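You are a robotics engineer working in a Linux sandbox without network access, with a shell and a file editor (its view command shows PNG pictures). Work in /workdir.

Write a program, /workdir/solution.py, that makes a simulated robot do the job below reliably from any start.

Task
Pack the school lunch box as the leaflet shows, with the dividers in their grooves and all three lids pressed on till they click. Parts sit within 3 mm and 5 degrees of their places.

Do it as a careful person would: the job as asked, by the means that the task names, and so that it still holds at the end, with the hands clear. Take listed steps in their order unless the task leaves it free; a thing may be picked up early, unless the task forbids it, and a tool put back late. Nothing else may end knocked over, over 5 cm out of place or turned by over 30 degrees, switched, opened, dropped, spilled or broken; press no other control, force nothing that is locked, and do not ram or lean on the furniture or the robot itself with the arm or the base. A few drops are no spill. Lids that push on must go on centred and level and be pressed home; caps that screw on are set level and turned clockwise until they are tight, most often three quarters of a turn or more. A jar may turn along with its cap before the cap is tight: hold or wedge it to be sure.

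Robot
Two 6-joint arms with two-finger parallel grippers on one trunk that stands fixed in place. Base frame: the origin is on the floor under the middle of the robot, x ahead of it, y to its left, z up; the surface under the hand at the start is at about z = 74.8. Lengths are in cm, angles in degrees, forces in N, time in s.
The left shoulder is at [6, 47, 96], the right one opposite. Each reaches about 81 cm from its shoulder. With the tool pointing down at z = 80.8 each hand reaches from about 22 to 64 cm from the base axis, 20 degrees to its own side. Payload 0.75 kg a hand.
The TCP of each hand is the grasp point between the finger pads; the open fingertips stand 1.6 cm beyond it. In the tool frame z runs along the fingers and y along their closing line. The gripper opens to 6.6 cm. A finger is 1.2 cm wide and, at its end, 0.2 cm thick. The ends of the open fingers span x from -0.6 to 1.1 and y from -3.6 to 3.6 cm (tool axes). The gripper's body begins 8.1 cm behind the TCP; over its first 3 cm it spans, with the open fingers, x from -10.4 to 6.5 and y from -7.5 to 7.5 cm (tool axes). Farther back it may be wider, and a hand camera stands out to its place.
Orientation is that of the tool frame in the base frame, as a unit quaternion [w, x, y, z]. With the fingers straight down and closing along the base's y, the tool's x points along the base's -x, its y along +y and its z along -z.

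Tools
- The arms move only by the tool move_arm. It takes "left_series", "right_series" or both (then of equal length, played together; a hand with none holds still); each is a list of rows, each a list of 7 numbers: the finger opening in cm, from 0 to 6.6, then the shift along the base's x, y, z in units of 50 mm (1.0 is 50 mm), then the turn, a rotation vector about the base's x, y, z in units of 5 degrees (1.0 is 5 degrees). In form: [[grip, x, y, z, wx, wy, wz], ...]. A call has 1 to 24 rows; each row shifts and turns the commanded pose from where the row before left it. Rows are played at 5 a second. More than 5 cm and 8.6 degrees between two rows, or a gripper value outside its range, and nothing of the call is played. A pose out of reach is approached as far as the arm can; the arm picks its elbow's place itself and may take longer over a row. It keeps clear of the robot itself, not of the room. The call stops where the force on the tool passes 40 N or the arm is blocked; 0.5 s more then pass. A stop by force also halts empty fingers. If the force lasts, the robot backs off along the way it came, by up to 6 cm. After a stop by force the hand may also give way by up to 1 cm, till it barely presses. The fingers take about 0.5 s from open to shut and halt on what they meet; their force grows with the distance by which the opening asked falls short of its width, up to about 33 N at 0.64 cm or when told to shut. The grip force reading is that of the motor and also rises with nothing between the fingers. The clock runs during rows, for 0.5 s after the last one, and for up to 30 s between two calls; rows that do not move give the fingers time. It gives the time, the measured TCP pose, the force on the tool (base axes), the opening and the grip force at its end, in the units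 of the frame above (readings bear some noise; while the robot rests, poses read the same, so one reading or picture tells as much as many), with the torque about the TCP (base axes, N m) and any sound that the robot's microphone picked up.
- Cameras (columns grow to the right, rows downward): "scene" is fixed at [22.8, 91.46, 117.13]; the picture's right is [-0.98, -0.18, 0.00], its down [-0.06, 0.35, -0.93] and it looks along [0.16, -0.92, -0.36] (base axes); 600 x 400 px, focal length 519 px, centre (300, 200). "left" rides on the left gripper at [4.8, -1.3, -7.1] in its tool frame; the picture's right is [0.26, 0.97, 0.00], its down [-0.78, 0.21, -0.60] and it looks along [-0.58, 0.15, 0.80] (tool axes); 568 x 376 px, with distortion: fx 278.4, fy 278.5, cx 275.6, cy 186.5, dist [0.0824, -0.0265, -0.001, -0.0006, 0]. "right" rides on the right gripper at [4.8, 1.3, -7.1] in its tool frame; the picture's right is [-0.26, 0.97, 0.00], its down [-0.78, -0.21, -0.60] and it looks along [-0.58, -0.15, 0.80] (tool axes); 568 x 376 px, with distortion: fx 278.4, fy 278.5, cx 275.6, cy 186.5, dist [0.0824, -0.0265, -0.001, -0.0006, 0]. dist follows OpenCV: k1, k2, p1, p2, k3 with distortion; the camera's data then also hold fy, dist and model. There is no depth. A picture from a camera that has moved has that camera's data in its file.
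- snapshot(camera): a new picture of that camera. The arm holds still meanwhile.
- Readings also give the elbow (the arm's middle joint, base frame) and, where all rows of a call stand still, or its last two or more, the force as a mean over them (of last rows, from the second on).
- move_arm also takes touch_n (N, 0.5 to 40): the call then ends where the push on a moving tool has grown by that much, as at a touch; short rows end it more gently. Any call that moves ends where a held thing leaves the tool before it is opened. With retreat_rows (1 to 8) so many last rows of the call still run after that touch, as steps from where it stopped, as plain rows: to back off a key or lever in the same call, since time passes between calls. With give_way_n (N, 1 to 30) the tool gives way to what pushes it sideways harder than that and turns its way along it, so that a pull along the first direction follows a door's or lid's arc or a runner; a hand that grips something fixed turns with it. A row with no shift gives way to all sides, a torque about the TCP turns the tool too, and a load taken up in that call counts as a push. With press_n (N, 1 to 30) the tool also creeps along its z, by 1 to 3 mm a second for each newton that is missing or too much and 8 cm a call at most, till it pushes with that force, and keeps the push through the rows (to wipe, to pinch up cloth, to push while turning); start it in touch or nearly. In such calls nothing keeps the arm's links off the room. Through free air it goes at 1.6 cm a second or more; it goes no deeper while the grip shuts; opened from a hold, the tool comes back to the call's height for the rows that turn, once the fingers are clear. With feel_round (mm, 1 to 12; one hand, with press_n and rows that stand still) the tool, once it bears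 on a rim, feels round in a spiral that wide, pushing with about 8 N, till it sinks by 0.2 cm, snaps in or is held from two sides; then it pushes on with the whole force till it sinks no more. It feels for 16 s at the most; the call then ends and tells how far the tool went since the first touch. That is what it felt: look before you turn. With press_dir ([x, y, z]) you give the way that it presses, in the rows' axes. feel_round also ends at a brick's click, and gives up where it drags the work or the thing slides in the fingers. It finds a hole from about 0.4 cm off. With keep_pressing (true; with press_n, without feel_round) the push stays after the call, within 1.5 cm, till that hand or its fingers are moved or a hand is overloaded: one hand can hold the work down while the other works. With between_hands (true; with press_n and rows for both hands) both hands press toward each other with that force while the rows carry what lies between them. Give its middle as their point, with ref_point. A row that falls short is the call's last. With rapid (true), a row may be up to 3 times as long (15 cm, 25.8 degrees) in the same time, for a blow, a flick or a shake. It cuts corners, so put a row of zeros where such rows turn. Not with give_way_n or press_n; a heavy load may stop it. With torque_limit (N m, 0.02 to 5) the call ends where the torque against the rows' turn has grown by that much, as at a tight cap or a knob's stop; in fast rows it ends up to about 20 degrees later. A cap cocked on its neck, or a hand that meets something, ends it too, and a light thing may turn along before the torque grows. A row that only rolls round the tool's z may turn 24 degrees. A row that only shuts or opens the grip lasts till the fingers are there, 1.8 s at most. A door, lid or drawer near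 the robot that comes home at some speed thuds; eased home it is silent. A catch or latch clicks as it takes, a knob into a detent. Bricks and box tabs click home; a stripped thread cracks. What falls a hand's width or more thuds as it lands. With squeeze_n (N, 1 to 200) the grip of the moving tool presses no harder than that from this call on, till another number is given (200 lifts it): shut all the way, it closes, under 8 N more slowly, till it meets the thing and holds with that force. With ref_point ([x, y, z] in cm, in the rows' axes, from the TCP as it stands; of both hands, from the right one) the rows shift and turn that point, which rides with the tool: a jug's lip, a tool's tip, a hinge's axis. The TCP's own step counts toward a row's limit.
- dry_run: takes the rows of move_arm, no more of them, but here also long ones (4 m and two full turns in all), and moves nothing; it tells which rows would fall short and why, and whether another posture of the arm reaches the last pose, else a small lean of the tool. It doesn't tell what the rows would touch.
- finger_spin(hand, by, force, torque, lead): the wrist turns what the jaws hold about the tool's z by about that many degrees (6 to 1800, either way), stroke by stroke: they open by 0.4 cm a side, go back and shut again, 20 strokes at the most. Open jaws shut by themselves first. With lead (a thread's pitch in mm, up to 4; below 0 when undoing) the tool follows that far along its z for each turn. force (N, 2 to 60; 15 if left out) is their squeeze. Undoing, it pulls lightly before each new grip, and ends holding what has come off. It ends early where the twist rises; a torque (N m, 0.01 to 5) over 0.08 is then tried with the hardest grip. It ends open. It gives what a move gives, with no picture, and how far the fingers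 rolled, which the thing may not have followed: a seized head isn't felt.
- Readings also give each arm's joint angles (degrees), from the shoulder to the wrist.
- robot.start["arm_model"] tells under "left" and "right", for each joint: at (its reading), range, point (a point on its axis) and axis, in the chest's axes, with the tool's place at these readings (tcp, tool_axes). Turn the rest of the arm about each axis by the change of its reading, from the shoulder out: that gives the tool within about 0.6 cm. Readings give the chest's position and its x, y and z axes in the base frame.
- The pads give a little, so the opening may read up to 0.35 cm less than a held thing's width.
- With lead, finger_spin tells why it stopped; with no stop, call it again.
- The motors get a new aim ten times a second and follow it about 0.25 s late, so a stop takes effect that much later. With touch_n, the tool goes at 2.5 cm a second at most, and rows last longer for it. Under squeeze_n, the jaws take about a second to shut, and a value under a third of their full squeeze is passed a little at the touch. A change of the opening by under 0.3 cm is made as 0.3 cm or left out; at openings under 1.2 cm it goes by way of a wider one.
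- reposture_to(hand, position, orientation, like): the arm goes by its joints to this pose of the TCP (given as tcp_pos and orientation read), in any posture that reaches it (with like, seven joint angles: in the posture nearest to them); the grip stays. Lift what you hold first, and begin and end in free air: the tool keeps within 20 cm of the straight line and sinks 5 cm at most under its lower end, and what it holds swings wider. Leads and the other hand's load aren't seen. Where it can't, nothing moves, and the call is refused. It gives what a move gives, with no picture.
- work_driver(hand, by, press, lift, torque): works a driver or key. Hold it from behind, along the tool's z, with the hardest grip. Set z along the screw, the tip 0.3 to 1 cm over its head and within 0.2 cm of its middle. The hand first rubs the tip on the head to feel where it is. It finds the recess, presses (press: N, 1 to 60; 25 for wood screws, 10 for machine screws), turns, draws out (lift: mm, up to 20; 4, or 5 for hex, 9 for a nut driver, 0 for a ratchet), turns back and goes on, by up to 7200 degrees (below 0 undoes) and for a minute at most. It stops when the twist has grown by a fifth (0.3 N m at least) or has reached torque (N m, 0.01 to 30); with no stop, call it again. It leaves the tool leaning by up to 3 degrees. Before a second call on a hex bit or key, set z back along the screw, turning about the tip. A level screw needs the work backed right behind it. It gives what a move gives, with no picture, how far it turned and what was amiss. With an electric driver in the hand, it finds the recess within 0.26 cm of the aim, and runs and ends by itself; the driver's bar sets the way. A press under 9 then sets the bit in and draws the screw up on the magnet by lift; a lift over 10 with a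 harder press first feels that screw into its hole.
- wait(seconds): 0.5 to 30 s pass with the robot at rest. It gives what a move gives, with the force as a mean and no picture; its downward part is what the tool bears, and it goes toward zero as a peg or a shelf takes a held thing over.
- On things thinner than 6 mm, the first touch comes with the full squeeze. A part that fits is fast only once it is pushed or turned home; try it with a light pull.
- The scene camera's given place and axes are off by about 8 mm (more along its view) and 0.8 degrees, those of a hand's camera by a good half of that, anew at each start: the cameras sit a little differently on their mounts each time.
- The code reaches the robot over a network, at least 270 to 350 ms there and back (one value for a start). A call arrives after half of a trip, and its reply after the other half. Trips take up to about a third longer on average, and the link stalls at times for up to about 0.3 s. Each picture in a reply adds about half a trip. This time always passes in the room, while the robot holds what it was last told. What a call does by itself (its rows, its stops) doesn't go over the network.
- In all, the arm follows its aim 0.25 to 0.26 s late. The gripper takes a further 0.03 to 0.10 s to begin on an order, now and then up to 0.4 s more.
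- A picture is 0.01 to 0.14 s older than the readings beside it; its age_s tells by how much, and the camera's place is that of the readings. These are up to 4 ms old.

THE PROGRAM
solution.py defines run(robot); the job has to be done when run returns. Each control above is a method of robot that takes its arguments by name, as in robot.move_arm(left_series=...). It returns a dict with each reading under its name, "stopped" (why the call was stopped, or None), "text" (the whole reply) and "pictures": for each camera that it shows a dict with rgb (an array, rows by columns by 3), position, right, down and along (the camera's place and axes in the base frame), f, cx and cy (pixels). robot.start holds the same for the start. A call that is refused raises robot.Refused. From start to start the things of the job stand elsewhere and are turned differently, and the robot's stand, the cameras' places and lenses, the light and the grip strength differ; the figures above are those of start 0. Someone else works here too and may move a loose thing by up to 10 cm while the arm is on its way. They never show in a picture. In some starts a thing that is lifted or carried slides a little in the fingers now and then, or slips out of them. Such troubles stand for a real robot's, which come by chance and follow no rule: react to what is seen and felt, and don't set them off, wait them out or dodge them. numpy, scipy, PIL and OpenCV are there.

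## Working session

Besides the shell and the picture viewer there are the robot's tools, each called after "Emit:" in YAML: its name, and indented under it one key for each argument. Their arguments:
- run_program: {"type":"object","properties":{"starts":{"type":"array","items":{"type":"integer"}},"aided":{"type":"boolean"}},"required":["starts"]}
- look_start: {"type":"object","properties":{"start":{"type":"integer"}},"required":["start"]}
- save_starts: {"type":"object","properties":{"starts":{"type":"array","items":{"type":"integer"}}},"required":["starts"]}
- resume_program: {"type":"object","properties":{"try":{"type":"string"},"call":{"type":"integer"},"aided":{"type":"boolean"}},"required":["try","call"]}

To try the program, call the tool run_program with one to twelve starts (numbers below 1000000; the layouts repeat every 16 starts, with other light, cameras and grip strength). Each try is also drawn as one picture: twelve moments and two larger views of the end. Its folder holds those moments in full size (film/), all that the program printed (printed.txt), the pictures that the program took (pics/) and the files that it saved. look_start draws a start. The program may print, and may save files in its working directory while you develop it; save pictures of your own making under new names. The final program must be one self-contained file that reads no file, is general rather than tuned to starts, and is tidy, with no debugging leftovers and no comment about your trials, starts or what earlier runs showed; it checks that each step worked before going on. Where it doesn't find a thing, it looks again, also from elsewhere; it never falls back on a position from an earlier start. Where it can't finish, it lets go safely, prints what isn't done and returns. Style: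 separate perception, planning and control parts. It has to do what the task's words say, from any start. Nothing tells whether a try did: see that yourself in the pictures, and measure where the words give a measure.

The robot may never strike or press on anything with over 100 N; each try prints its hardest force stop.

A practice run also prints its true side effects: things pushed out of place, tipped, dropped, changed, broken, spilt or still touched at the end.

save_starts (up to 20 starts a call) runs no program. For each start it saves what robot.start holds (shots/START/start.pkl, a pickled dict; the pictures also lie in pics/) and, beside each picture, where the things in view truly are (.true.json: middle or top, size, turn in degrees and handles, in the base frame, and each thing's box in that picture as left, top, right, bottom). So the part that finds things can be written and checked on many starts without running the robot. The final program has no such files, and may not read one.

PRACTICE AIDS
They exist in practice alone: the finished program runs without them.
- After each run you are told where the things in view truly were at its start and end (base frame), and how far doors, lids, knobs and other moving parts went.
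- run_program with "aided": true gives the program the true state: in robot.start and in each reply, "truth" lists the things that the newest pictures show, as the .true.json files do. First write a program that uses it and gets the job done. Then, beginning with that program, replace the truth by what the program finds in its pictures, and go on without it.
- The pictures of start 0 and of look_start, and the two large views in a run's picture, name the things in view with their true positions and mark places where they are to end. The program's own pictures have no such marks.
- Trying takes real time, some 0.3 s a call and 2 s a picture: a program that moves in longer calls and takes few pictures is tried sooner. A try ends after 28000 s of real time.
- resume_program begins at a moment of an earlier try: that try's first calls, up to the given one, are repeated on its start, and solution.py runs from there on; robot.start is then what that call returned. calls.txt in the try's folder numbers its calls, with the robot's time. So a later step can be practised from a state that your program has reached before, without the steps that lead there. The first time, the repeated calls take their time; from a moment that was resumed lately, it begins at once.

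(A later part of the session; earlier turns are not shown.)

```bash
cd /workdir && cat src/f_scene.py src/h_control.py
```

```text
# =============================================================================
# Perception: finding things and keeping track of them
# =============================================================================
class Thing(Frame):
    """One of the things; sightings counts the pictures that showed it where it is believed to be."""

    def __init__(self, belief, kind):
        super().__init__(belief, None, np.eye(4), np.zeros(6))
        self.kind, self.sightings = kind, 0

    @property
    def place(self):
        return self.pose[:3, 3]

    @property
    def middle(self):
        return apply(self.pose, Z * self.kind.height / 2)


class View:
    """A picture, and the frame of the camera that took it."""

    def __init__(self, scene, picture, camera):
        self.scene, self.picture, self.camera = scene, picture, camera

    def screens(self, without=None):
        """The grippers and things that may hide something."""
        bodies = [(hand.tool.pose, fingers(hand.opening) + (PALM if hand.camera is not self.camera else []))
                  for hand in self.scene.hands.values()]
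        bodies += [(thing.pose, thing.kind.body) for thing in self.scene.known() if thing is not without]
        return [(inverse(at) @ self.camera.pose, solids) for at, solids in bodies]

    def outlines(self, kind, screens):
        """The function that gives a kind's visible outlines for a pose in the camera's frame."""
        def parts(seen):
            found = [(colour, *in_view(self.picture, *silhouette(self.picture, solids, seen), solids, seen, screens))
                     for colour, solids in kind.looks]
            return [part for part in found if len(part[1])]
        return parts

    def fit(self, kind, guess, spread, screens):
        """Fit a kind near a pose in the room, and note how much of its outline was in view."""
        fit = Fit(self.picture, self.outlines(kind, screens), inverse(self.camera.pose) @ guess, spread)
        whole = sum(len(silhouette(self.picture, solids, fit.pose)[0]) for _, solids in kind.looks[-1:])
        fit.visible = fit.expected / max(whole / len(kind.looks[-1][1]) ** 0.8, 1)
        return fit

    def support(self, kind, yaw, places, bare):
        """How well the picture bears out a kind's outline, at each of some places close together."""
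        picture, to_camera = self.picture, inverse(self.camera.pose)
        seen = to_camera @ flat_pose(*places.mean(0), yaw)
        shifts = (places - places.mean(0)) @ to_camera[:3, :3].T
        score = np.zeros(len(places))
        for colour, solids in kind.looks:
            spacing = solids[0].radius * picture.focal[0] / max(seen[2, 3], 5) / 8
            points, tangents = silhouette(picture, solids, seen, spacing)
            points, _, normals = in_view(picture, points, tangents, solids, seen, [], margin=-150)
            if len(points) < 8:
                continue
            pixels = picture.pixels(apply(seen, points) + shifts[:, None])
            clear = picture.inside(pixels) * sample(bare, pixels)
            for reach in (2.5, max(grid_step(kind) * picture.focal[0] / seen[2, 3], 4)):
                inner, outer = pixels - reach * normals, pixels + reach * normals
                step = np.linalg.norm(sample(picture.tones, inner) - sample(picture.tones, outer), axis=-1)
                like = sample(picture.mask(colour), inner) * (1 - 0.65 * sample(picture.mask(colour), outer))
                score += (clear * like * step / (step + 1.5)).mean(1) / 2 / len(kind.looks)
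        return score

    def guesses(self, kind, around, radius, yaws):
        """The few flat poses within a radius at which a kind most likely stands."""
        picture, scene, step = self.picture, self.scene, grid_step(kind)
        offsets = np.array(list(itertools.product(np.arange(-radius, radius, step), repeat=2)))
        spots = around[:2] + offsets[np.linalg.norm(offsets, axis=1) < radius]
        places = np.c_[spots, scene.ground(kind, spots)]
        colour, solids = kind.looks[0]
        ahead = apply(inverse(self.camera.pose), places + Z * solids[0].middle[2])
        pixels = picture.pixels(ahead)
        likely = picture.inside(pixels) & (ahead[:, 2] > 3) & (places[:, 0] < scene.far_edge)
        likely &= sample(cv2.blur(picture.mask(colour), (15, 15)), pixels[None])[0] > 0.1
        places = places[likely]
        grid = np.stack(np.meshgrid(*[np.arange(0, size, 4) for size in picture.size]), -1)
        bare = ~hidden(picture.rays(grid), np.inf, self.screens()[:2])
        bare = cv2.resize(bare.astype(np.float32), tuple(picture.size.tolist()))
        cells = np.unique(places[:, :2] // (10 * step), axis=0, return_inverse=True)[1].ravel()
        scored = [np.zeros((0, 5))]
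        for cell, yaw in itertools.product(np.unique(cells), yaws):
            group = places[cells == cell]
            scored.append(np.c_[group, np.full(len(group), yaw), self.support(kind, yaw, group, bare)])
        scored, best = np.vstack(scored), []
        while len(scored) and len(best) < 5 and scored[:, 4].max() > 0.12:
            best.append(scored[np.argmax(scored[:, 4])])
            apart = np.linalg.norm(scored[:, :2] - best[-1][:2], axis=1) > 3.5 * step
            scored = scored[apart | (np.abs(wrap(scored[:, 3] - best[-1][3], 180)) > 50)]
        return [flat_pose(*row[:4]) for row in best]


def grid_step(kind):
    return max(0.6, kind.radius / 12)


class TableMap:
    """The table from above as the pictures show it: wood counts for one, grey for minus one."""
    CELL = 0.5

    def __init__(self):
        self.xs, self.ys = np.arange(10, 85, self.CELL), np.arange(-70, 80, self.CELL)
        self.points = np.stack(np.meshgrid(self.xs, self.ys, [TABLE + 0.8], indexing="ij"), -1)[:, :, 0]
        self.votes, self.weights = np.zeros((2, len(self.xs), len(self.ys)))

    def add(self, view):
        picture, ahead = view.picture, apply(inverse(view.camera.pose), self.points)
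        pixels = picture.pixels(ahead)
        clear = picture.inside(pixels) & (ahead[..., 2] > 5)
        clear &= ~hidden(ahead / np.maximum(ahead[..., 2:], 1), ahead[..., 2], view.screens())
        weights = clear * ((view.camera.pose[2, 3] - TABLE) / np.linalg.norm(ahead, axis=-1)) ** 6
        self.votes += weights * sample(picture.mask(WOOD) - picture.mask(GREY), pixels)
        self.weights += weights

    @property
    def wood(self):
        return (self.votes / (self.weights + 0.02)).astype(np.float32)

    def mat(self, side_of, sign):
        """The pose of the grey oblong on one side of a place, and how well wood surrounds it, up to 2."""
        offsets = np.arange(-40, 41) * self.CELL
        grid = np.stack(np.meshgrid(offsets, offsets, indexing="ij"), -1)
        allowed = (np.abs(self.xs - side_of[0])[:, None] < 20) & (np.abs(sign * (self.ys - side_of[1]) - 35) < 15)
        found = []
        for yaw in np.arange(-8, 8.1, 1.0):
            beyond = (np.abs(grid @ about_z(yaw)[:2, :2]) - MAT_HALF).max(-1)
            outer, inner = np.interp(beyond, [0, 0.4, 3], [0, 1, 0]), np.interp(beyond, [-3, -0.4, 0], [0.05, 1, 0])
            pattern = (outer / outer.sum() - inner / inner.sum()).astype(np.float32)
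            scores = cv2.filter2D(self.wood, -1, pattern, borderType=cv2.BORDER_CONSTANT) * allowed
            row, column = np.unravel_index(np.argmax(scores), scores.shape)
            found.append((flat_pose(self.xs[row], self.ys[column], TABLE, yaw), scores[row, column]))
        return max(found, key=lambda entry: entry[1])

    def near_edge(self, mats):
        """The x at which the wood begins in front of the mats."""
        corners = np.vstack([apply(mat.pose, MAT.foot) for mat in mats])
        span = (self.ys > corners[:, 1].min()) & (self.ys < corners[:, 1].max())
        profile = self.votes[:, span].sum(1) / (self.weights[:, span].sum(1) + 1e-3)
        rises = np.correlate(profile, np.repeat([-1, 1], 5), "same") * (self.xs < corners[:, 0].min())
        return self.xs[np.argmax(rises)] if rises.max() > 2.5 else corners[:, 0].min()


class Scene:
    """Everything that is known about the hands and the things."""
    FLAT = np.array([0.6, 0.6, 0.04, 0.2, 0.2, 5.0])
    LEANING = np.array([0.6, 0.6, 0.3, 4.0, 4.0, 6.0])
    IN_GRIP = np.array([0.3, 0.08, 0.3, 1.0, 5.0, 1.0])

    def __init__(self, kinds):
        self.belief = Belief()
        self.hands = {side: Hand(self.belief, side) for side in SIDES}
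        self.box = Thing(self.belief, BOX)
        self.mats = [Thing(self.belief, MAT) for _ in range(2)]
        self.parts = [Thing(self.belief, kind) for kind in kinds]
        self.things = [self.box] + self.parts
        self.near_edge, self.far_edge = 0.0, 85.0

    def known(self):
        """The loose things whose places are known."""
        return [thing for thing in self.things if thing.sightings]

    def packed(self):
        return [thing for thing in self.known() if thing.parent and not self.holder(thing)]

    def holder(self, thing):
        return next((hand for hand in self.hands.values() if hand.held is thing), None)

    def settle_mats(self, table_map):
        """Take the two mats and the room to work in from a map; False if it doesn't show them well."""
        found = [table_map.mat(self.box.place, sign) for sign in (1, -1)]
        if min(score for _, score in found) < 0.8:
            return False
        for mat, (at, _) in zip(self.mats, found):
            mat.local, mat.sightings = at, 1
        self.near_edge = table_map.near_edge(self.mats)
        self.far_edge = max(apply(mat.pose, MAT.foot)[:, 0].max() for mat in self.mats) + 3
        return True

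    def ground(self, kind, spots):
        """The height at which a thing would stand at each spot."""
        heights = np.full(len(spots), TABLE)
        bases = [(mat, MAT_HALF, MAT_HEIGHT) for mat in self.mats] + [(self.box, (7.5, 10.5), BOX_FLOOR)]
        bases += [(part, (7.5, 3.0), BOX_FLOOR + part.kind.height) for part in self.packed() if part.kind is FREEZER_BLOCK]
        for base, half, height in bases:
            if base.sightings and base.kind is not kind:
                inside = np.abs(apply(inverse(base.pose), np.c_[spots, heights])[:, :2]) < half
                heights[inside.all(1)] = TABLE + height
        return heights

    def rests(self, kind, near):
        """The ways a thing may rest near a pose, flat or leaning on a mat's edge: (pose, sigmas)."""
        spot, yaw = near[:2, 3], yaw_of(near)
        heights = set(self.ground(kind, spot + 0.7 * np.array([[0, 0], [1, 0], [-1, 0], [0, 1], [0, -1]])))
        ways = [(flat_pose(*spot, height, yaw), self.FLAT) for height in heights]
        for mat in [mat for mat in self.mats if mat.sightings]:
            local = apply(inverse(mat.pose), near[:3, 3])[:2]
            beyond = np.abs(local) - MAT_HALF
            outward = mat.pose[:3, np.argmax(beyond)] * np.sign(local[np.argmax(beyond)])
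            extent = (kind.foot @ about_z(yaw).T @ outward).max()
            if -0.8 < beyond.max() < extent + 0.8:
                angle = np.arctan2(MAT_HEIGHT, max(beyond.max(), 0.3) + extent)
                rotation = turn(np.cross(Z, outward) * angle / DEG) @ about_z(yaw)
                ways.append((pose((*spot, TABLE + extent * np.sin(angle)), rotation), self.LEANING))
        return ways

    def absorb(self, view, frame, fit, floor, slack=None):
        """Take in a fit. Where it is too surprising, the frame has moved within its slack."""
        rows, values = fit.measurement(inverse(view.camera.pose) @ frame.pose)
        noise = np.eye(len(values)) + rows @ np.diag(np.square(floor)) @ rows.T
        rows = rows @ self.belief.relative(frame, view.camera)
        if slack is not None and self.belief.surprise(rows, values, noise) > 20:
            self.belief.doubt(frame, slack)
        self.belief.update(rows, values, noise)

    @staticmethod
    def floor(kind):
        """How far a fit may be off, whatever the number of its points."""
        return [0.03, 0.03, 0.05] + [1.2 / kind.radius] * 3 if kind.period else [0.04, 0.04, 0.08, 1.0, 1.0, 1.0]

    def track(self, view, thing):
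        """Whether the picture shows a thing about where it is believed to be; None if it can't tell."""
        screens, kind = view.screens(thing), thing.kind
        slack = self.IN_GRIP if self.holder(thing) else self.FLAT
        spread = self.belief.spread(thing, view.camera) + np.diag([0.06, 0.06, 0.06, 0.3, 0.3, 0.3]) ** 2
        fit = view.fit(kind, thing.pose, spread, screens)
        if fit.expected < 20 or fit.visible < 0.2:
            return None
        if fit.share < 0.8:
            wider = view.fit(kind, thing.pose, spread + np.diag(slack) ** 2, screens)
            fit = wider if wider.matched > 1.2 * fit.matched + 4 else fit
        if fit.share < 0.55:
            return False if fit.visible > 0.45 and fit.share < 0.45 else None
        self.absorb(view, thing, fit, self.floor(kind), slack)
        thing.sightings += 1
        return True

    def blur(self, view, at):
        """How unsure the camera's own pose makes a pose in the room."""
        rows = view.camera.sensitivity(at)
        return rows @ self.belief.covariance @ rows.T + np.diag([0.1, 0.1, 0.1, 0.3, 0.3, 0.3]) ** 2

    def weigh(self, view, kind, near, screens, visible):
        """Convincing fits of the ways to rest near a pose: (merit, kind, fit, resting pose, its sigmas)."""
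        found = []
        for rest, sigmas in self.rests(kind, near):
            for turned in [rest] + [rest @ flat_pose(0, 0, 0, 180)] * (kind.period == 360):
                blur = self.blur(view, turned)
                fit = view.fit(kind, turned, blur + np.diag(sigmas) ** 2, screens)
                step = step_of(inverse(turned) @ view.camera.pose @ fit.pose)
                strain = step @ np.linalg.solve(blur + np.diag(sigmas * [3, 3, 1, 1, 1, 3]) ** 2, step)
                merit = fit.share - 0.01 * strain - 0.02 * (sigmas is self.LEANING)
                if fit.visible > visible and fit.expected > 20 and merit > 0.68:
                    found.append((merit + 0.1 * min(fit.visible, 1), kind, fit, turned, sigmas))
        return found

    def candidates(self, view, kind, around, radius):
        yaws = np.arange(0, 180, 60 / kind.radius) if kind.period else [0]
        if kind is BOX:
            yaws = np.arange(-40, 41, 8)
        screens, found = view.screens(), []
        wide = np.diag(self.FLAT * [1, 1, 4, 10, 10, 1] * grid_step(kind) / 0.6) ** 2
        for guess in view.guesses(kind, around, radius, yaws):
            rough = view.fit(kind, guess, self.blur(view, guess) + wide, screens)
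            if rough.share > 0.35:
                found += self.weigh(view, kind, view.camera.pose @ rough.pose, screens, 0.5)
        return found

    def adopt(self, view, thing, candidate):
        _, kind, fit, rest, sigmas = candidate
        self.belief.reset(thing, None, rest, sigmas * [3, 3, 1, 1, 1, 3 * bool(kind.period)])
        self.absorb(view, thing, fit, self.floor(kind))

    def search(self, view, things, around, radius):
        """Look for things that have no known place; the best fits that don't overlap win."""
        found = [candidate for kind in dict.fromkeys(thing.kind for thing in things)
                 for candidate in self.candidates(view, kind, around, radius)]
        for candidate in sorted(found, key=lambda entry: -entry[0]):
            thing = next((thing for thing in things if thing.kind is candidate[1] and not thing.sightings), None)
            if thing and not self.taken(thing.kind, candidate[3]):
                self.adopt(view, thing, candidate)
                thing.sightings = 1

    def reconsider(self, view, thing):
        """From close by, decide anew which way round a thing is and whether it leans; True if it was seen."""
        found = []
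        if thing.kind.period == 360 or len(self.rests(thing.kind, thing.pose)) > 1:
            found = self.weigh(view, thing.kind, thing.pose, view.screens(thing), 0.3)
        if found:
            self.adopt(view, thing, max(found, key=lambda entry: entry[0]))
        return bool(found)

    def follow(self, view, thing):
        """Track a thing, and look round it if it has been moved; None if the picture can't tell."""
        seen = self.track(view, thing)
        if seen is False and not self.holder(thing) and not thing.parent:
            sightings, thing.sightings = thing.sightings, 0
            self.search(view, [thing], thing.place, 13)
            seen = bool(thing.sightings)
            thing.sightings = thing.sightings or sightings
        return seen

    def taken(self, kind, at):
        """Whether a known thing already fills the room that a thing at this pose would need."""
        for other in [other for other in self.known() if not (kind is BOX and other.parent)]:
            points = apply(inverse(other.pose) @ at, kind.wire * 0.8 + Z * 0.1 * kind.height)
            middles = np.linalg.norm(apply(at, Z * kind.height / 2) - other.middle)
            if middles < 1.5 or any((solid.distance(points) < 0).any() for solid in other.kind.body):
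                return True
        return False

    def locate_fingers(self, hand, pictures):
        """Fit the open fingers: they alone stay dark in pictures from different places."""
        picture = Picture({**pictures[0].data, "rgb": np.sort([picture.rgb for picture in pictures], 0)[-2]})
        points, tangents = finger_edges(hand.opening)
        spread = self.belief.spread(hand.tool, hand.camera) + np.diag([0.15, 0.15, 0.15, 0.1, 0.1, 0.1]) ** 2
        fit = Fit(picture, lambda seen: [(BLACK, *in_view(picture, points, tangents, [], seen, []))],
                  inverse(hand.camera.local), spread)
        if fit.share > 0.6:
            self.absorb(View(self, picture, hand.camera), hand.tool, fit, [0.01, 0.01, 0.02, 0.03, 0.03, 0.03])
        return fit.share > 0.6


# =============================================================================
# Control: moving the arms
# =============================================================================
class Joints:
    """Sag and friction of an arm's soft joints, learnt from where the arm comes to rest."""
    STIFFNESS = np.array([2.0, 4.4, 3.9, 0.6, 1.2, 0.25])  # N m a degree
    FRICTION = np.array([0.19, 1.2, 0.55, 0.25, 0.35, 0.33])  # degrees by which a joint trails
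    STILL = np.array([0.05, 0.08, 0.12, 0.12, 0.12, 0.2])  # a smaller turn isn't asked for

    def __init__(self):
        self.terms = np.c_[[0, 0.35, 0.25, 0, 0, 0], self.FRICTION]
        self.spread = np.array([np.diag([0.5 * f, 0.15 * f]) ** 2 for f in self.FRICTION])

    def aim(self, angles, senses):
        """The command under which joints that turn in those senses arrive at those angles."""
        sag = self.terms[:, 0] + [0, 1.6 * np.sin((angles[1] + UPPER_ARM_BEND) * DEG), 0, 0, 0, 0]
        return angles - sag + self.terms[:, 1] * senses

    def learn(self, misses, senses, travel):
        for j, friction in enumerate(self.FRICTION):
            self.spread[j, 0, 0] += (0.03 + 0.2 * friction * min(travel / 40, 1)) ** 2
            if senses[j]:
                row = np.array([1, -senses[j]])
                gain = self.spread[j] @ row / (row @ self.spread[j] @ row + 0.1 ** 2)
                self.terms[j] += gain * np.clip(misses[j], -friction, friction)
                self.spread[j] -= np.outer(gain, row @ self.spread[j])


def paced(costs):
    """Where along a path each row ends, if a row may cost one: gentle at both ends."""
    total = max(costs.sum(), 1e-6)
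    count = int(total) + 3
    rows = np.arange(count)
    speeds = np.minimum(np.minimum((rows + 1) / 2, 0.15 * 2.0 ** (count - 1 - rows)), 1)
    while speeds.sum() < total:
        speeds = np.insert(speeds, len(speeds) // 2, 1)
    marks = np.cumsum(speeds) / speeds.sum() * total
    return np.interp(marks, np.r_[0, np.cumsum(costs)], np.arange(len(costs) + 1))


class Arm:
    """Moves one hand along true poses."""

    def __init__(self, robot, hand):
        self.robot, self.hand, self.side = robot, hand, hand.side
        self.joints = Joints()
        self.grip, self.adrift, self.clicks = OPEN, False, 0
        self.read(robot.start)
        self.command = tool_at(self.side, self.joints.aim(hand.flange.readings, 0))

    @property
    def pose(self):
        return self.hand.tool.pose

    def read(self, reply):
        """The joint angles come rounded; the tool's place refines them."""
        self.reply = reply
        self.clicks += bool(re.search(r"heard:.*(snap|click)", reply["text"]))
        mirror = -1 if self.side == "left" else 1
        angles = np.array(reply[self.side + "_joint angles"])[[0, 1, 3, 4, 5, 6]] * [mirror, 1, 1, mirror, 1, mirror]
        place = tool_at(self.side, angles)[:3, 3]
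        self.hand.read(angles + np.linalg.pinv(lever_arms(self.side, angles, place), 0.1)
                       @ (reply[self.side + "_tcp_pos"] - place))
        self.hand.opening = reply[self.side + "_gripper_width"]

    def play(self, commands, **options):
        """Send commanded poses as rows; tells why they were stopped, if so."""
        rows = []
        for command in commands:
            shift = command[:3, 3] - self.command[:3, 3]
            rotation = turn_vector(command[:3, :3] @ self.command[:3, :3].T)
            count = int(max(np.linalg.norm(shift) / 4.8, np.linalg.norm(rotation) / 8.4)) + 1
            rows += [[float(self.grip), *map(float, np.r_[shift, rotation] / 5 / count)]] * count
            self.command = command
        for part in np.array_split(np.array(rows), (len(rows) + 23) // 24):
            self.read(self.robot.move_arm(**{self.side + "_series": part.tolist()}, **options))
            if self.reply["stopped"]:
                self.command, self.adrift = tool_at(self.side, self.hand.flange.readings), True
                return self.reply["stopped"]
        return None

    def follow(self, path, pace=3.5, free=True, **options):
        """Go along close true poses by so many cm a row, making up for sag and friction."""
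        start = self.hand.flange.readings
        joints = np.array([self.hand.readings_for(tool) for tool in path])
        steps = np.array([gap(a, b) for a, b in zip(path, path[1:])])
        costs = np.max([steps[:, 0] / pace, steps[:, 1] / (2.2 * pace),
                        np.abs(np.diff(joints, axis=0)).max(1) / (3 * pace)], axis=0)
        anchor, senses, commands = start.copy(), np.zeros(6), []
        for at in paced(costs):
            angles = np.array([np.interp(at, np.arange(len(path)), joint) for joint in joints.T])
            moving = np.abs(angles - anchor) > Joints.STILL
            senses[moving], anchor[moving] = np.sign(angles - anchor)[moving], angles[moving]
            commands.append(tool_at(self.side, self.joints.aim(angles, senses)))
        commands += [commands[-1]] * 2 + [tool_at(self.side, self.joints.aim(angles, 0))]
        stopped = self.play(commands, **options)
        if free and not stopped:
            self.joints.learn(self.hand.flange.readings - angles, senses, np.linalg.norm(angles - start))
        return stopped

    def go(self, target, pace=1.0, **options):
        return self.follow(line(self.pose, target), pace, **options)

    def push(self, force):
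        """Press straight down with about that force, and let up again."""
        angles = self.hand.flange.readings
        torques = -lever_arms(self.side, angles, tool_at(self.side, angles)[:3, 3])[2] / DEG / 100
        resting = self.joints.aim(angles, 0)
        loaded = self.joints.aim(angles, np.clip(torques * 20, -1, 1)) + force * torques / Joints.STIFFNESS
        shares = [0.25, 0.5, 0.7, 0.85, 1, 1, 1, 1]
        stopped = self.play([tool_at(self.side, resting + share * (loaded - resting)) for share in shares])
        self.play([tool_at(self.side, self.joints.aim(self.hand.flange.readings, 0))] * 2)
        return stopped

    def anchor(self, command):
        """Put the commanded pose at a known place again, as is needed after a stop."""
        vector = turn_vector(command[:3, :3]) * DEG
        angle = np.linalg.norm(vector)
        self.read(self.robot.reposture_to(
            hand=self.side, position=command[:3, 3].tolist(), like=self.reply[self.side + "_joint angles"],
            orientation=np.r_[np.cos(angle / 2), np.sin(angle / 2) * vector / angle].tolist()))
        self.command, self.adrift = command, bool(self.reply["stopped"])

    def set_grip(self, opening, rows=3, **options):
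        self.grip = opening
        return self.play([self.command] * rows, **options)
```

```bash
cd /workdir && cat src/g_planning.py
```

```text
# =============================================================================
# Planning: grips, free room and viewpoints
# =============================================================================
REACH = 58.5  # from shoulder to wrist
EXTRA_MOVE = 5.0  # what one more move costs, as against reaching far or leaning the hand
RISE = 7.0  # the arm has to reach this high over any grip, too


class Grip:
    """How a kind is taken: its width, the grip's height on it, and how far the fingertips reach past that.

    Only to be shifted, the thing may be gripped higher by what is to spare."""

    def __init__(self, width, height, depth, opening=OPEN, spots=((0, 0, 0),), squeeze=200, spare=0.0):
        self.width, self.height, self.depth, self.opening = width, height, depth, opening
        self.spots, self.squeeze, self.spare = spots, squeeze, spare
        self.release = width + (0.45 if width > 2 else 1.3)


GRIPS = {
    BOX: Grip(0.7, 4.0, 0.6, 3.0, [(7.8, y, 90) for y in (0, 1.8, -1.8, 5.4, -5.4, 8.8, -8.8)]
              + [(x, 10.8, 0) for x in (2, -2, 5.5, -5.5)]),
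    LONG_DIVIDER: Grip(0.3, 3.1, 0.6, 2.4, [(x, 0, yaw) for x in (2.2, -2.2, 3.7, -3.7) for yaw in (0, 180)]),
    SHORT_DIVIDER: Grip(0.3, 3.1, 0.6, 2.4),
    FREEZER_BLOCK: Grip(5.4, 1.1, 0.45, 6.4, [(x, 0, 0) for x in (0, -1.5, -3)]),
    SANDWICH: Grip(5.2, 2.0, 0.7, squeeze=4, spare=1.1),
    MUFFIN: Grip(5.4, 3.0, 0.6, squeeze=4, spare=1.0),
    SATSUMA: Grip(5.4, 1.95, 0.45, squeeze=6, spare=1.3),
    BOX_LID: Grip(1.5, 4.0, 0.5, 4.0),
    **dict.fromkeys((PURPLE_POT, YELLOW_POT), Grip(5.5, 4.2, 0.5, spare=0.5)),
    **dict.fromkeys((CLOSED_PURPLE_POT, CLOSED_YELLOW_POT), Grip(5.7, 5.1, 0.55, spare=0.4)),
    **dict.fromkeys((PURPLE_LID, YELLOW_LID), Grip(5.7, 0.85, 0.45))}


class Goal:
    """Where a thing is to go: a pose on another thing, or in the room."""

    def __init__(self, base, local):
        self.base, self.local = base, local

    @property
    def pose(self):
        return self.base.pose @ self.local if self.base else self.local

    def turned(self, symmetry):
        return Goal(self.base, self.local @ symmetry)

    def nearest(self, thing):
        """The same goal, turned by that symmetry of a thing which lies nearest to its pose."""
        yaw, period = yaw_of(inverse(self.pose) @ thing.pose), thing.kind.period
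        return self.turned(flat_pose(0, 0, 0, yaw - wrap(yaw, period) if period else yaw))

    def miss(self, thing):
        """How far a thing's middle is off sideways and in height, and by what angle it is turned and tilted."""
        local = inverse(self.nearest(thing).pose) @ thing.pose
        shift = local[:3, 3] + (local[:3, 2] - Z) * thing.kind.height / 2
        return np.linalg.norm(shift[:2]), abs(shift[2]), abs(yaw_of(local)), tilt_of(local)


class Grasp:
    """A way to move a thing: the tool's pose on it, after turning the thing's frame by one of its symmetries."""

    def __init__(self, cost, side, hold, opening, first_turn, last_turn):
        self.cost, self.side, self.hold, self.opening = cost, side, hold, opening
        self.first_turn, self.last_turn = first_turn, last_turn

    def tool_on(self, thing):
        return thing.pose @ self.first_turn @ self.hold


def lean_cost(lean):
    return (lean / (25 if lean > 0 else 18)) ** 2


def reach_cost(reach):
    return np.where(reach < REACH, (np.maximum(reach - 50, 0) / 4) ** 2, np.inf)


def posture_cost(side, tool, rise=RISE):
    joints = joints_for(side, tool)
    if not within_range(joints, 12):
        return np.inf
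    reach = max(stretch(side, tool), stretch(side, shifted(tool, Z * rise)))
    return float(reach_cost(reach)) + 0.5 * (joints[5] / 120) ** 2


@functools.lru_cache(maxsize=None)
def holds(kind):
    """The tool's poses on a kind, their costs, and the turns that leave the kind as it was."""
    grip, poses, costs = GRIPS[kind], [], []
    for (x, y, yaw), lean in itertools.product(grip.spots, range(-25, 46, 5)):
        rotation = leaning(yaw, lean)
        poses.append(pose((x, y, grip.height) - rotation @ (FINGERTIP - Z * grip.depth), rotation))
        costs.append(lean_cost(lean) + (0.3 if kind is FREEZER_BLOCK else 0.05) * (y if yaw == 90 else x) ** 2)
    turns = [flat_pose(0, 0, 0, yaw) for yaw in range(0, 360, kind.period or 15)]
    return np.array(poses), np.array(costs), np.array(turns)


def reach_costs(kind, side, poses):
    """A quick estimate that leaves out obstacles: the cost of each hold on a thing at each pose."""
    tools, _, turns = holds(kind)
    wrists = np.einsum("tij,hj->thi", turns, [np.r_[wrist_of(tool), 1] for tool in tools])
    arms = np.einsum("pij,thj->pthi", np.reshape(poses, (-1, 4, 4))[:, :3], wrists) - SHOULDERS[side]
    return reach_cost(np.linalg.norm(arms + Z * RISE, axis=-1).min(1) + 0.3)


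def direct_costs(kind, start, goals):
    """A quick estimate of what it costs one hand to bring a thing from a pose to each of some others."""
    return np.min([holds(kind)[1] + reach_costs(kind, side, start) + reach_costs(kind, side, goals)
                   for side in SIDES], axis=(0, 2))


def handling_costs(kind, poses):
    """A quick estimate of what it costs the better hand to grip a thing at each of some poses."""
    return np.min([holds(kind)[1] + reach_costs(kind, side, poses) for side in SIDES], axis=(0, 2))


def transfer_costs(kind, start, goals):
    """Like direct_costs, but a thing that stands by itself may be set down on the way for the other hand."""
    relayed = EXTRA_MOVE + 4 + min(handling_costs(kind, start)[0], 10) + handling_costs(kind, goals)
    return np.minimum(direct_costs(kind, start, goals), np.inf if kind in DIVIDERS else relayed)


def gripper(opening):
    return fingers(opening) + PALM


class Obstacles:
    """The table, the things on it, and whatever stands behind them."""

    def __init__(self, scene, without=()):
        things = [thing for thing in scene.known() + scene.mats
                  if thing.sightings and thing not in without and not scene.holder(thing)]
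        self.points = np.vstack([apply(thing.pose, thing.kind.wire) for thing in things] + [np.zeros((0, 3))])
        self.solids = [(inverse(thing.pose), solid) for thing in things for solid in thing.kind.body]
        self.far_edge = scene.far_edge

    def clearance(self, tool, opening, enough=1.0):
        """The least room round the gripper, up to what is enough."""
        solids = gripper(opening)
        corners = apply(tool, np.vstack([solid.corners for solid in solids]))
        heights = corners[:, 2] - TABLE
        room = min(enough, heights.min(), (self.far_edge + 2 + heights / 2 - corners[:, 0]).min())
        points = apply(inverse(tool), self.points)
        points = points[(np.abs(points[:, :2]) < (13, 9)).all(1) & (points[:, 2] < 3)]
        pairs = [(solid, points) for solid in solids]
        pairs += [(solid, apply(to_thing, corners[heights < 10])) for to_thing, solid in self.solids]
        for solid, points in pairs:
            near = points[((points - solid.middle) ** 2).sum(1) < (solid.radius + enough) ** 2]
            if len(near):
                room = min(room, solid.distance(near).min())
        return room

    def drop(self, tool, opening):
        """How far above a pose the fingers have to stay to be clear."""
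        height = 0.0
        while height < 6:
            room = self.clearance(shifted(tool, Z * height), opening, 0.2)
            if room > 0.04:
                return height
            height += max(0.1, -room)
        return np.inf


def cheapest(costs, extra, limit):
    """The least sum of a listed cost and a further one that is slow to reckon, and its index."""
    best = (limit, None)
    for index in np.argsort(costs):
        if costs[index] >= best[0]:
            break
        best = min(best, (costs[index] + extra(index), index), key=lambda entry: entry[0])
    return best if best[1] is not None else (np.inf, None)


def room_cost(room):
    return ((0.8 - min(room, 0.8)) / 0.3) ** 2 if room > 0.05 else np.inf


def fall_cost(height):
    return 3 * height if height < 3.3 else np.inf


def plan_grasp(scene, thing, start, goal, sides=SIDES, without=()):
    """The cheapest grasp that takes a thing from one pose to another, or None."""
    grip, (tools, costs, turns) = GRIPS[thing.kind], holds(thing.kind)
    obstacles = Obstacles(scene, [thing, *without])
    best = Grasp(np.inf, None, None, None, None, None)
    for side in sides:
        bounds = costs + reach_costs(thing.kind, side, [start, goal]).sum(0)
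        for index in np.argsort(bounds):
            if bounds[index] >= best.cost:
                break
            firsts, lasts = start @ turns @ tools[index], goal @ turns @ tools[index]
            first, first_turn = cheapest([posture_cost(side, tool) for tool in firsts], lambda k: room_cost(
                obstacles.clearance(firsts[k], grip.opening) + 0.4 * (grip.height < 1.5)), best.cost - costs[index])
            if first_turn is None:
                continue
            last, last_turn = cheapest([posture_cost(side, tool) for tool in lasts], lambda k: fall_cost(
                obstacles.drop(lasts[k], grip.release)), best.cost - costs[index] - first)
            if costs[index] + first + last < best.cost:
                best = Grasp(costs[index] + first + last, side, tools[index], grip.opening,
                             turns[first_turn], turns[last_turn])
    return best if best.side else None


def plan_shift(scene, thing, goal):
    """The cheapest grasp, as high on a thing as the walls round it demand, that shifts it a little; or None."""
    grip, (tools, costs, turns) = GRIPS[thing.kind], holds(thing.kind)
    obstacles, opening = Obstacles(scene, [thing]), min(grip.width + 0.9, OPEN)
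    grasps = [Grasp(cost + posture_cost(side, thing.pose @ turned @ tool), side, tool, opening, turned, turned)
              for side in SIDES for tool, cost in zip(tools, costs) for turned in turns]

    def height(grasp):
        return max(obstacles.drop(grasp.tool_on(thing), opening),
                   obstacles.drop(goal @ grasp.last_turn @ grasp.hold, grip.release))

    _, index = cheapest([grasp.cost for grasp in grasps], lambda k: np.interp(
        height(grasps[k]), [0, grip.spare + 0.01], [0, 3], right=np.inf), np.inf)
    if index is None:
        return None
    grasps[index].hold = shifted(grasps[index].hold, Z * height(grasps[index]))
    return grasps[index]


def plan_drag(scene, goal):
    """The cheapest pinch on a wall by which to drag the box along its cleared lane to a goal, or None."""
    tools, costs, turns = holds(BOX)
    box, opening = scene.box, GRIPS[BOX].opening
    cleared = [box] + in_the_way(scene, lane(box, goal))
    before, after = Obstacles(scene, cleared), Obstacles(scene, cleared + scene.packed())
    grasps = [Grasp(cost + posture_cost(side, box.pose @ turned @ tool) + posture_cost(side, goal @ turned @ tool),
                    side, tool, opening, turned, turned)
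              for side in SIDES for tool, cost in zip(tools, costs) for turned in turns]
    _, index = cheapest([grasp.cost for grasp in grasps], lambda k: room_cost(min(
        before.clearance(grasps[k].tool_on(box), opening),
        after.clearance(goal @ grasps[k].first_turn @ grasps[k].hold, opening))), np.inf)
    return None if index is None else grasps[index]


def plan_touch(scene, point, without):
    """The side and pose in which shut fingers best press down on a point, or None."""
    obstacles, options = Obstacles(scene, without), []
    for side, yaw, lean in itertools.product(SIDES, range(0, 360, 15), range(0, 46, 5)):
        rotation = leaning(yaw, lean)
        options.append((side, pose(point - rotation @ (FINGERTIP + 0.5 * X * min(lean / 5, 1)), rotation), lean))
    _, index = cheapest([posture_cost(side, tool) + lean_cost(lean) for side, tool, lean in options],
                        lambda k: room_cost(obstacles.clearance(options[k][1], 0) + 0.5), np.inf)
    return None if index is None else options[index][:2]


class FloorPlan:
    """A map of how far each spot is from the edges of the table and of the mats, and from other things."""
    CELL, CORNER, SHAPE = 0.25, np.array([0.0, -90.0]), (400, 720)

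    def __init__(self, scene, footprints=(), with_edges=True):
        free = np.zeros(self.SHAPE, np.uint8)
        mats = [apply(mat.pose, MAT.foot) for mat in scene.mats]
        sideways = np.vstack(mats)[:, 1]
        low, high = self.cells([(scene.near_edge, sideways.min()), (scene.far_edge, sideways.max())])
        free[low[0]:high[0], low[1]:high[1]] = 1
        cv2.polylines(free, [self.hull(points) for points in mats], True, 0)
        free |= not with_edges
        for points in footprints:
            cv2.fillConvexPoly(free, self.hull(points), 0)
        self.room = cv2.distanceTransform(free, cv2.DIST_L2, 5) * self.CELL

    def cells(self, points):
        cells = np.round((np.asarray(points)[..., :2] - self.CORNER) / self.CELL).astype(np.int32)
        return np.clip(cells, 0, np.array(self.SHAPE, np.int32) - 1)

    def hull(self, points):
        return cv2.convexHull(np.ascontiguousarray(self.cells(points)[:, ::-1]))

    def margins(self, kind, poses):
        """The least room round a kind at each of some poses."""
        rim = kind.wire[np.unique(np.round(kind.wire[:, :2] / 0.7), axis=0, return_index=True)[1]]
        cells = self.cells(np.einsum("pij,nj->pni", poses[:, :2, :3], rim) + poses[:, None, :2, 3])
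        return self.room[cells[..., 0], cells[..., 1]].min(1)


def footprint(kind, *poses, margin=0.0):
    """Points whose hull covers a thing on its way over some poses."""
    points = np.vstack([apply(at, kind.wire) for at in poses])
    points = cv2.convexHull(points[:, :2].astype(np.float32))[:, 0]
    return (points[:, None] + ring(margin, 0, 8)[:, :2]).reshape(-1, 2)


def overlap(first, second):
    hulls = [cv2.convexHull(points.astype(np.float32)) for points in (first, second)]
    return cv2.intersectConvexConvex(*hulls)[0] > 0


def in_the_way(scene, area):
    """The things outside the box that stand in an area."""
    return [thing for thing in scene.parts if thing.sightings and not thing.parent
            and thing.kind not in DIVIDERS + (BOX_LID,) and overlap(footprint(thing.kind, thing.pose), area)]


def lane(box, goal):
    """The area that the box needs on its way to a goal, with room for a finger."""
    return footprint(BOX, box.pose, goal, margin=1.2)


def plan_station(scene, tasks):
    """Where the box best stands for the tasks to come: (kind, its poses now, its place in the box)."""
    box, yaw = scene.box, np.mean([yaw_of(mat.pose) for mat in scene.mats])
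    places = itertools.product(np.arange(scene.near_edge + 9, scene.near_edge + 22), box.place[1] + np.arange(-16, 17))
    poses = np.array([flat_pose(x, y, TABLE, yaw) for x, y in places])
    poses = np.r_[[box.pose], poses[FloorPlan(scene).margins(BOX, poses) > 0.7]]
    costs = np.r_[0, np.full(len(poses) - 1, EXTRA_MOVE)]
    for kind, starts, local in tasks:
        costs += np.minimum(np.min([transfer_costs(kind, start, poses @ local) for start in starts], 0), 100)

    def effort(index):
        if index and plan_drag(scene, poses[index]) is None:
            return np.inf
        return EXTRA_MOVE * len(in_the_way(scene, lane(box, poses[index]))) if index else 0

    return poses[cheapest(costs, effort, np.inf)[1]]


def plan_rest(scene, thing, goal, keep_free):
    """The best free spot on a thing's way to a goal: the cost of both legs, the spot and the first grasp."""
    kind = thing.kind
    spots = np.array(list(itertools.product(np.arange(scene.near_edge + 3, scene.far_edge - 3), np.arange(-60, 60))))
    turns = [flat_pose(0, 0, 0, yaw) for yaw in (range(-90, 90, 15) if kind.period else [0])]
    others = [footprint(other.kind, other.pose) for other in scene.known() if other is not thing]
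    floor = FloorPlan(scene, keep_free + others)
    spots = spots[floor.room[tuple(floor.cells(spots).T)] > GRIPS[kind].width / 2]
    poses = np.array([shifted(turned, place) for place in np.c_[spots, scene.ground(kind, spots)] for turned in turns])
    poses = poses[floor.margins(kind, poses) > 0.8] if len(poses) else poses
    if not len(poses):
        return np.inf, None, None
    crowding = np.maximum(3.5 - FloorPlan(scene, others, False).margins(kind, poses), 0) ** 2 / 2
    costs = direct_costs(kind, thing.pose, poses) + transfer_costs(kind, goal, poses) + crowding
    costs += 0.03 * np.linalg.norm(poses[:, :3, 3] - thing.place, axis=1)
    best = (np.inf, None, None)
    for _ in range(10):
        index = np.argmin(costs)
        if costs[index] >= best[0]:
            break
        first = plan_grasp(scene, thing, thing.pose, poses[index])
        second = first and plan_grasp(scene, thing, poses[index], goal, without=[scene.box] + scene.packed())
        if first and first.cost + (second.cost if second else 40) + crowding[index] < best[0]:
            best = (first.cost + (second.cost if second else 40) + crowding[index], poses[index], first)
        costs[np.linalg.norm(poses[:, :3, 3] - poses[index, :3, 3], axis=1) < 2.5] = np.inf
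    return best


def plan_draw(thing):
    """The point on a flat thing's top by which to draw it toward the nearer arm, and the shift."""
    toward = min(((shoulder - thing.place) * [1, 1, 0] for shoulder in SHOULDERS.values()), key=np.linalg.norm)
    toward /= np.linalg.norm(toward)
    along = np.sign(thing.pose[:3, 0] @ toward) * 0.65 * thing.kind.wire[:, 0].max()
    return np.array([along, 0, thing.kind.height]), 8 * toward


def skeleton(side, tool):
    """Points along an arm from its elbow to its fingers."""
    _, points, _ = chain(side, joints_for(side, tool))
    return np.vstack([np.linspace(points[2], points[3], 8), np.linspace(points[3], tool[:3, 3] - 8 * tool[:3, 2], 4)])


def arms_apart(side, tool, other_side, other):
    """Whether two arms keep well clear of each other."""
    bones = np.linalg.norm(skeleton(side, tool)[:, None] - skeleton(other_side, other), axis=-1).min()
    if bones < 13 or bones > 32:
        return bones > 32
    solids = gripper(OPEN)
    corners = np.vstack([solid.corners for solid in solids])
    return all(solid.distance(apply(inverse(a) @ b, corners)).min() > 4
               for a, b in ((tool, other), (other, tool)) for solid in solids)


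def viewpoint(hand, target, distance, swing, lean, row=130):
    """The tool's pose from which its camera shows a target in a row of the picture, between the fingers."""
    toward = target - SHOULDERS[hand.side]
    rotation = leaning(np.arctan2(toward[1], toward[0]) / DEG + swing * (1 if hand.side == "left" else -1), lean)
    ray = np.array([0, (row - 186) / 278, 1])
    return pose(target - rotation @ apply(hand.camera.local, ray / np.linalg.norm(ray) * distance), rotation)


def plan_post(scene, hand, worker, targets):
    """The pose from which an idle hand best watches the other one work at some points, or None."""
    target, best = targets.mean(0), (np.inf, None)
    busy = [shifted(worker.tool.pose, Z * rise) for rise in (-5, 0, RISE)]
    obstacles = Obstacles(scene)
    for distance, swing, lean in itertools.product(range(24, 41, 4), range(-75, 76, 25), (0, 12, 24, 36)):
        tool = viewpoint(hand, target, distance, swing, lean)
        cost = distance / 6 + posture_cost(hand.side, tool, 0) / 2 + ((lean - 24) / 20) ** 2
        if cost >= best[0] or tool[2, 3] < TABLE + 12 or obstacles.clearance(tool, OPEN, 2) < 2:
            continue
        camera = tool @ hand.camera.local
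        ahead = apply(inverse(camera), targets)
        cost += 6 * hidden(ahead / ahead[:, 2:], ahead[:, 2] - 0.3,
                           [(inverse(busy[1]) @ camera, gripper(worker.opening))]).mean()
        if cost < best[0] and all(arms_apart(hand.side, tool, worker.side, other) for other in busy):
            best = (cost, tool)
    return best[1]
```

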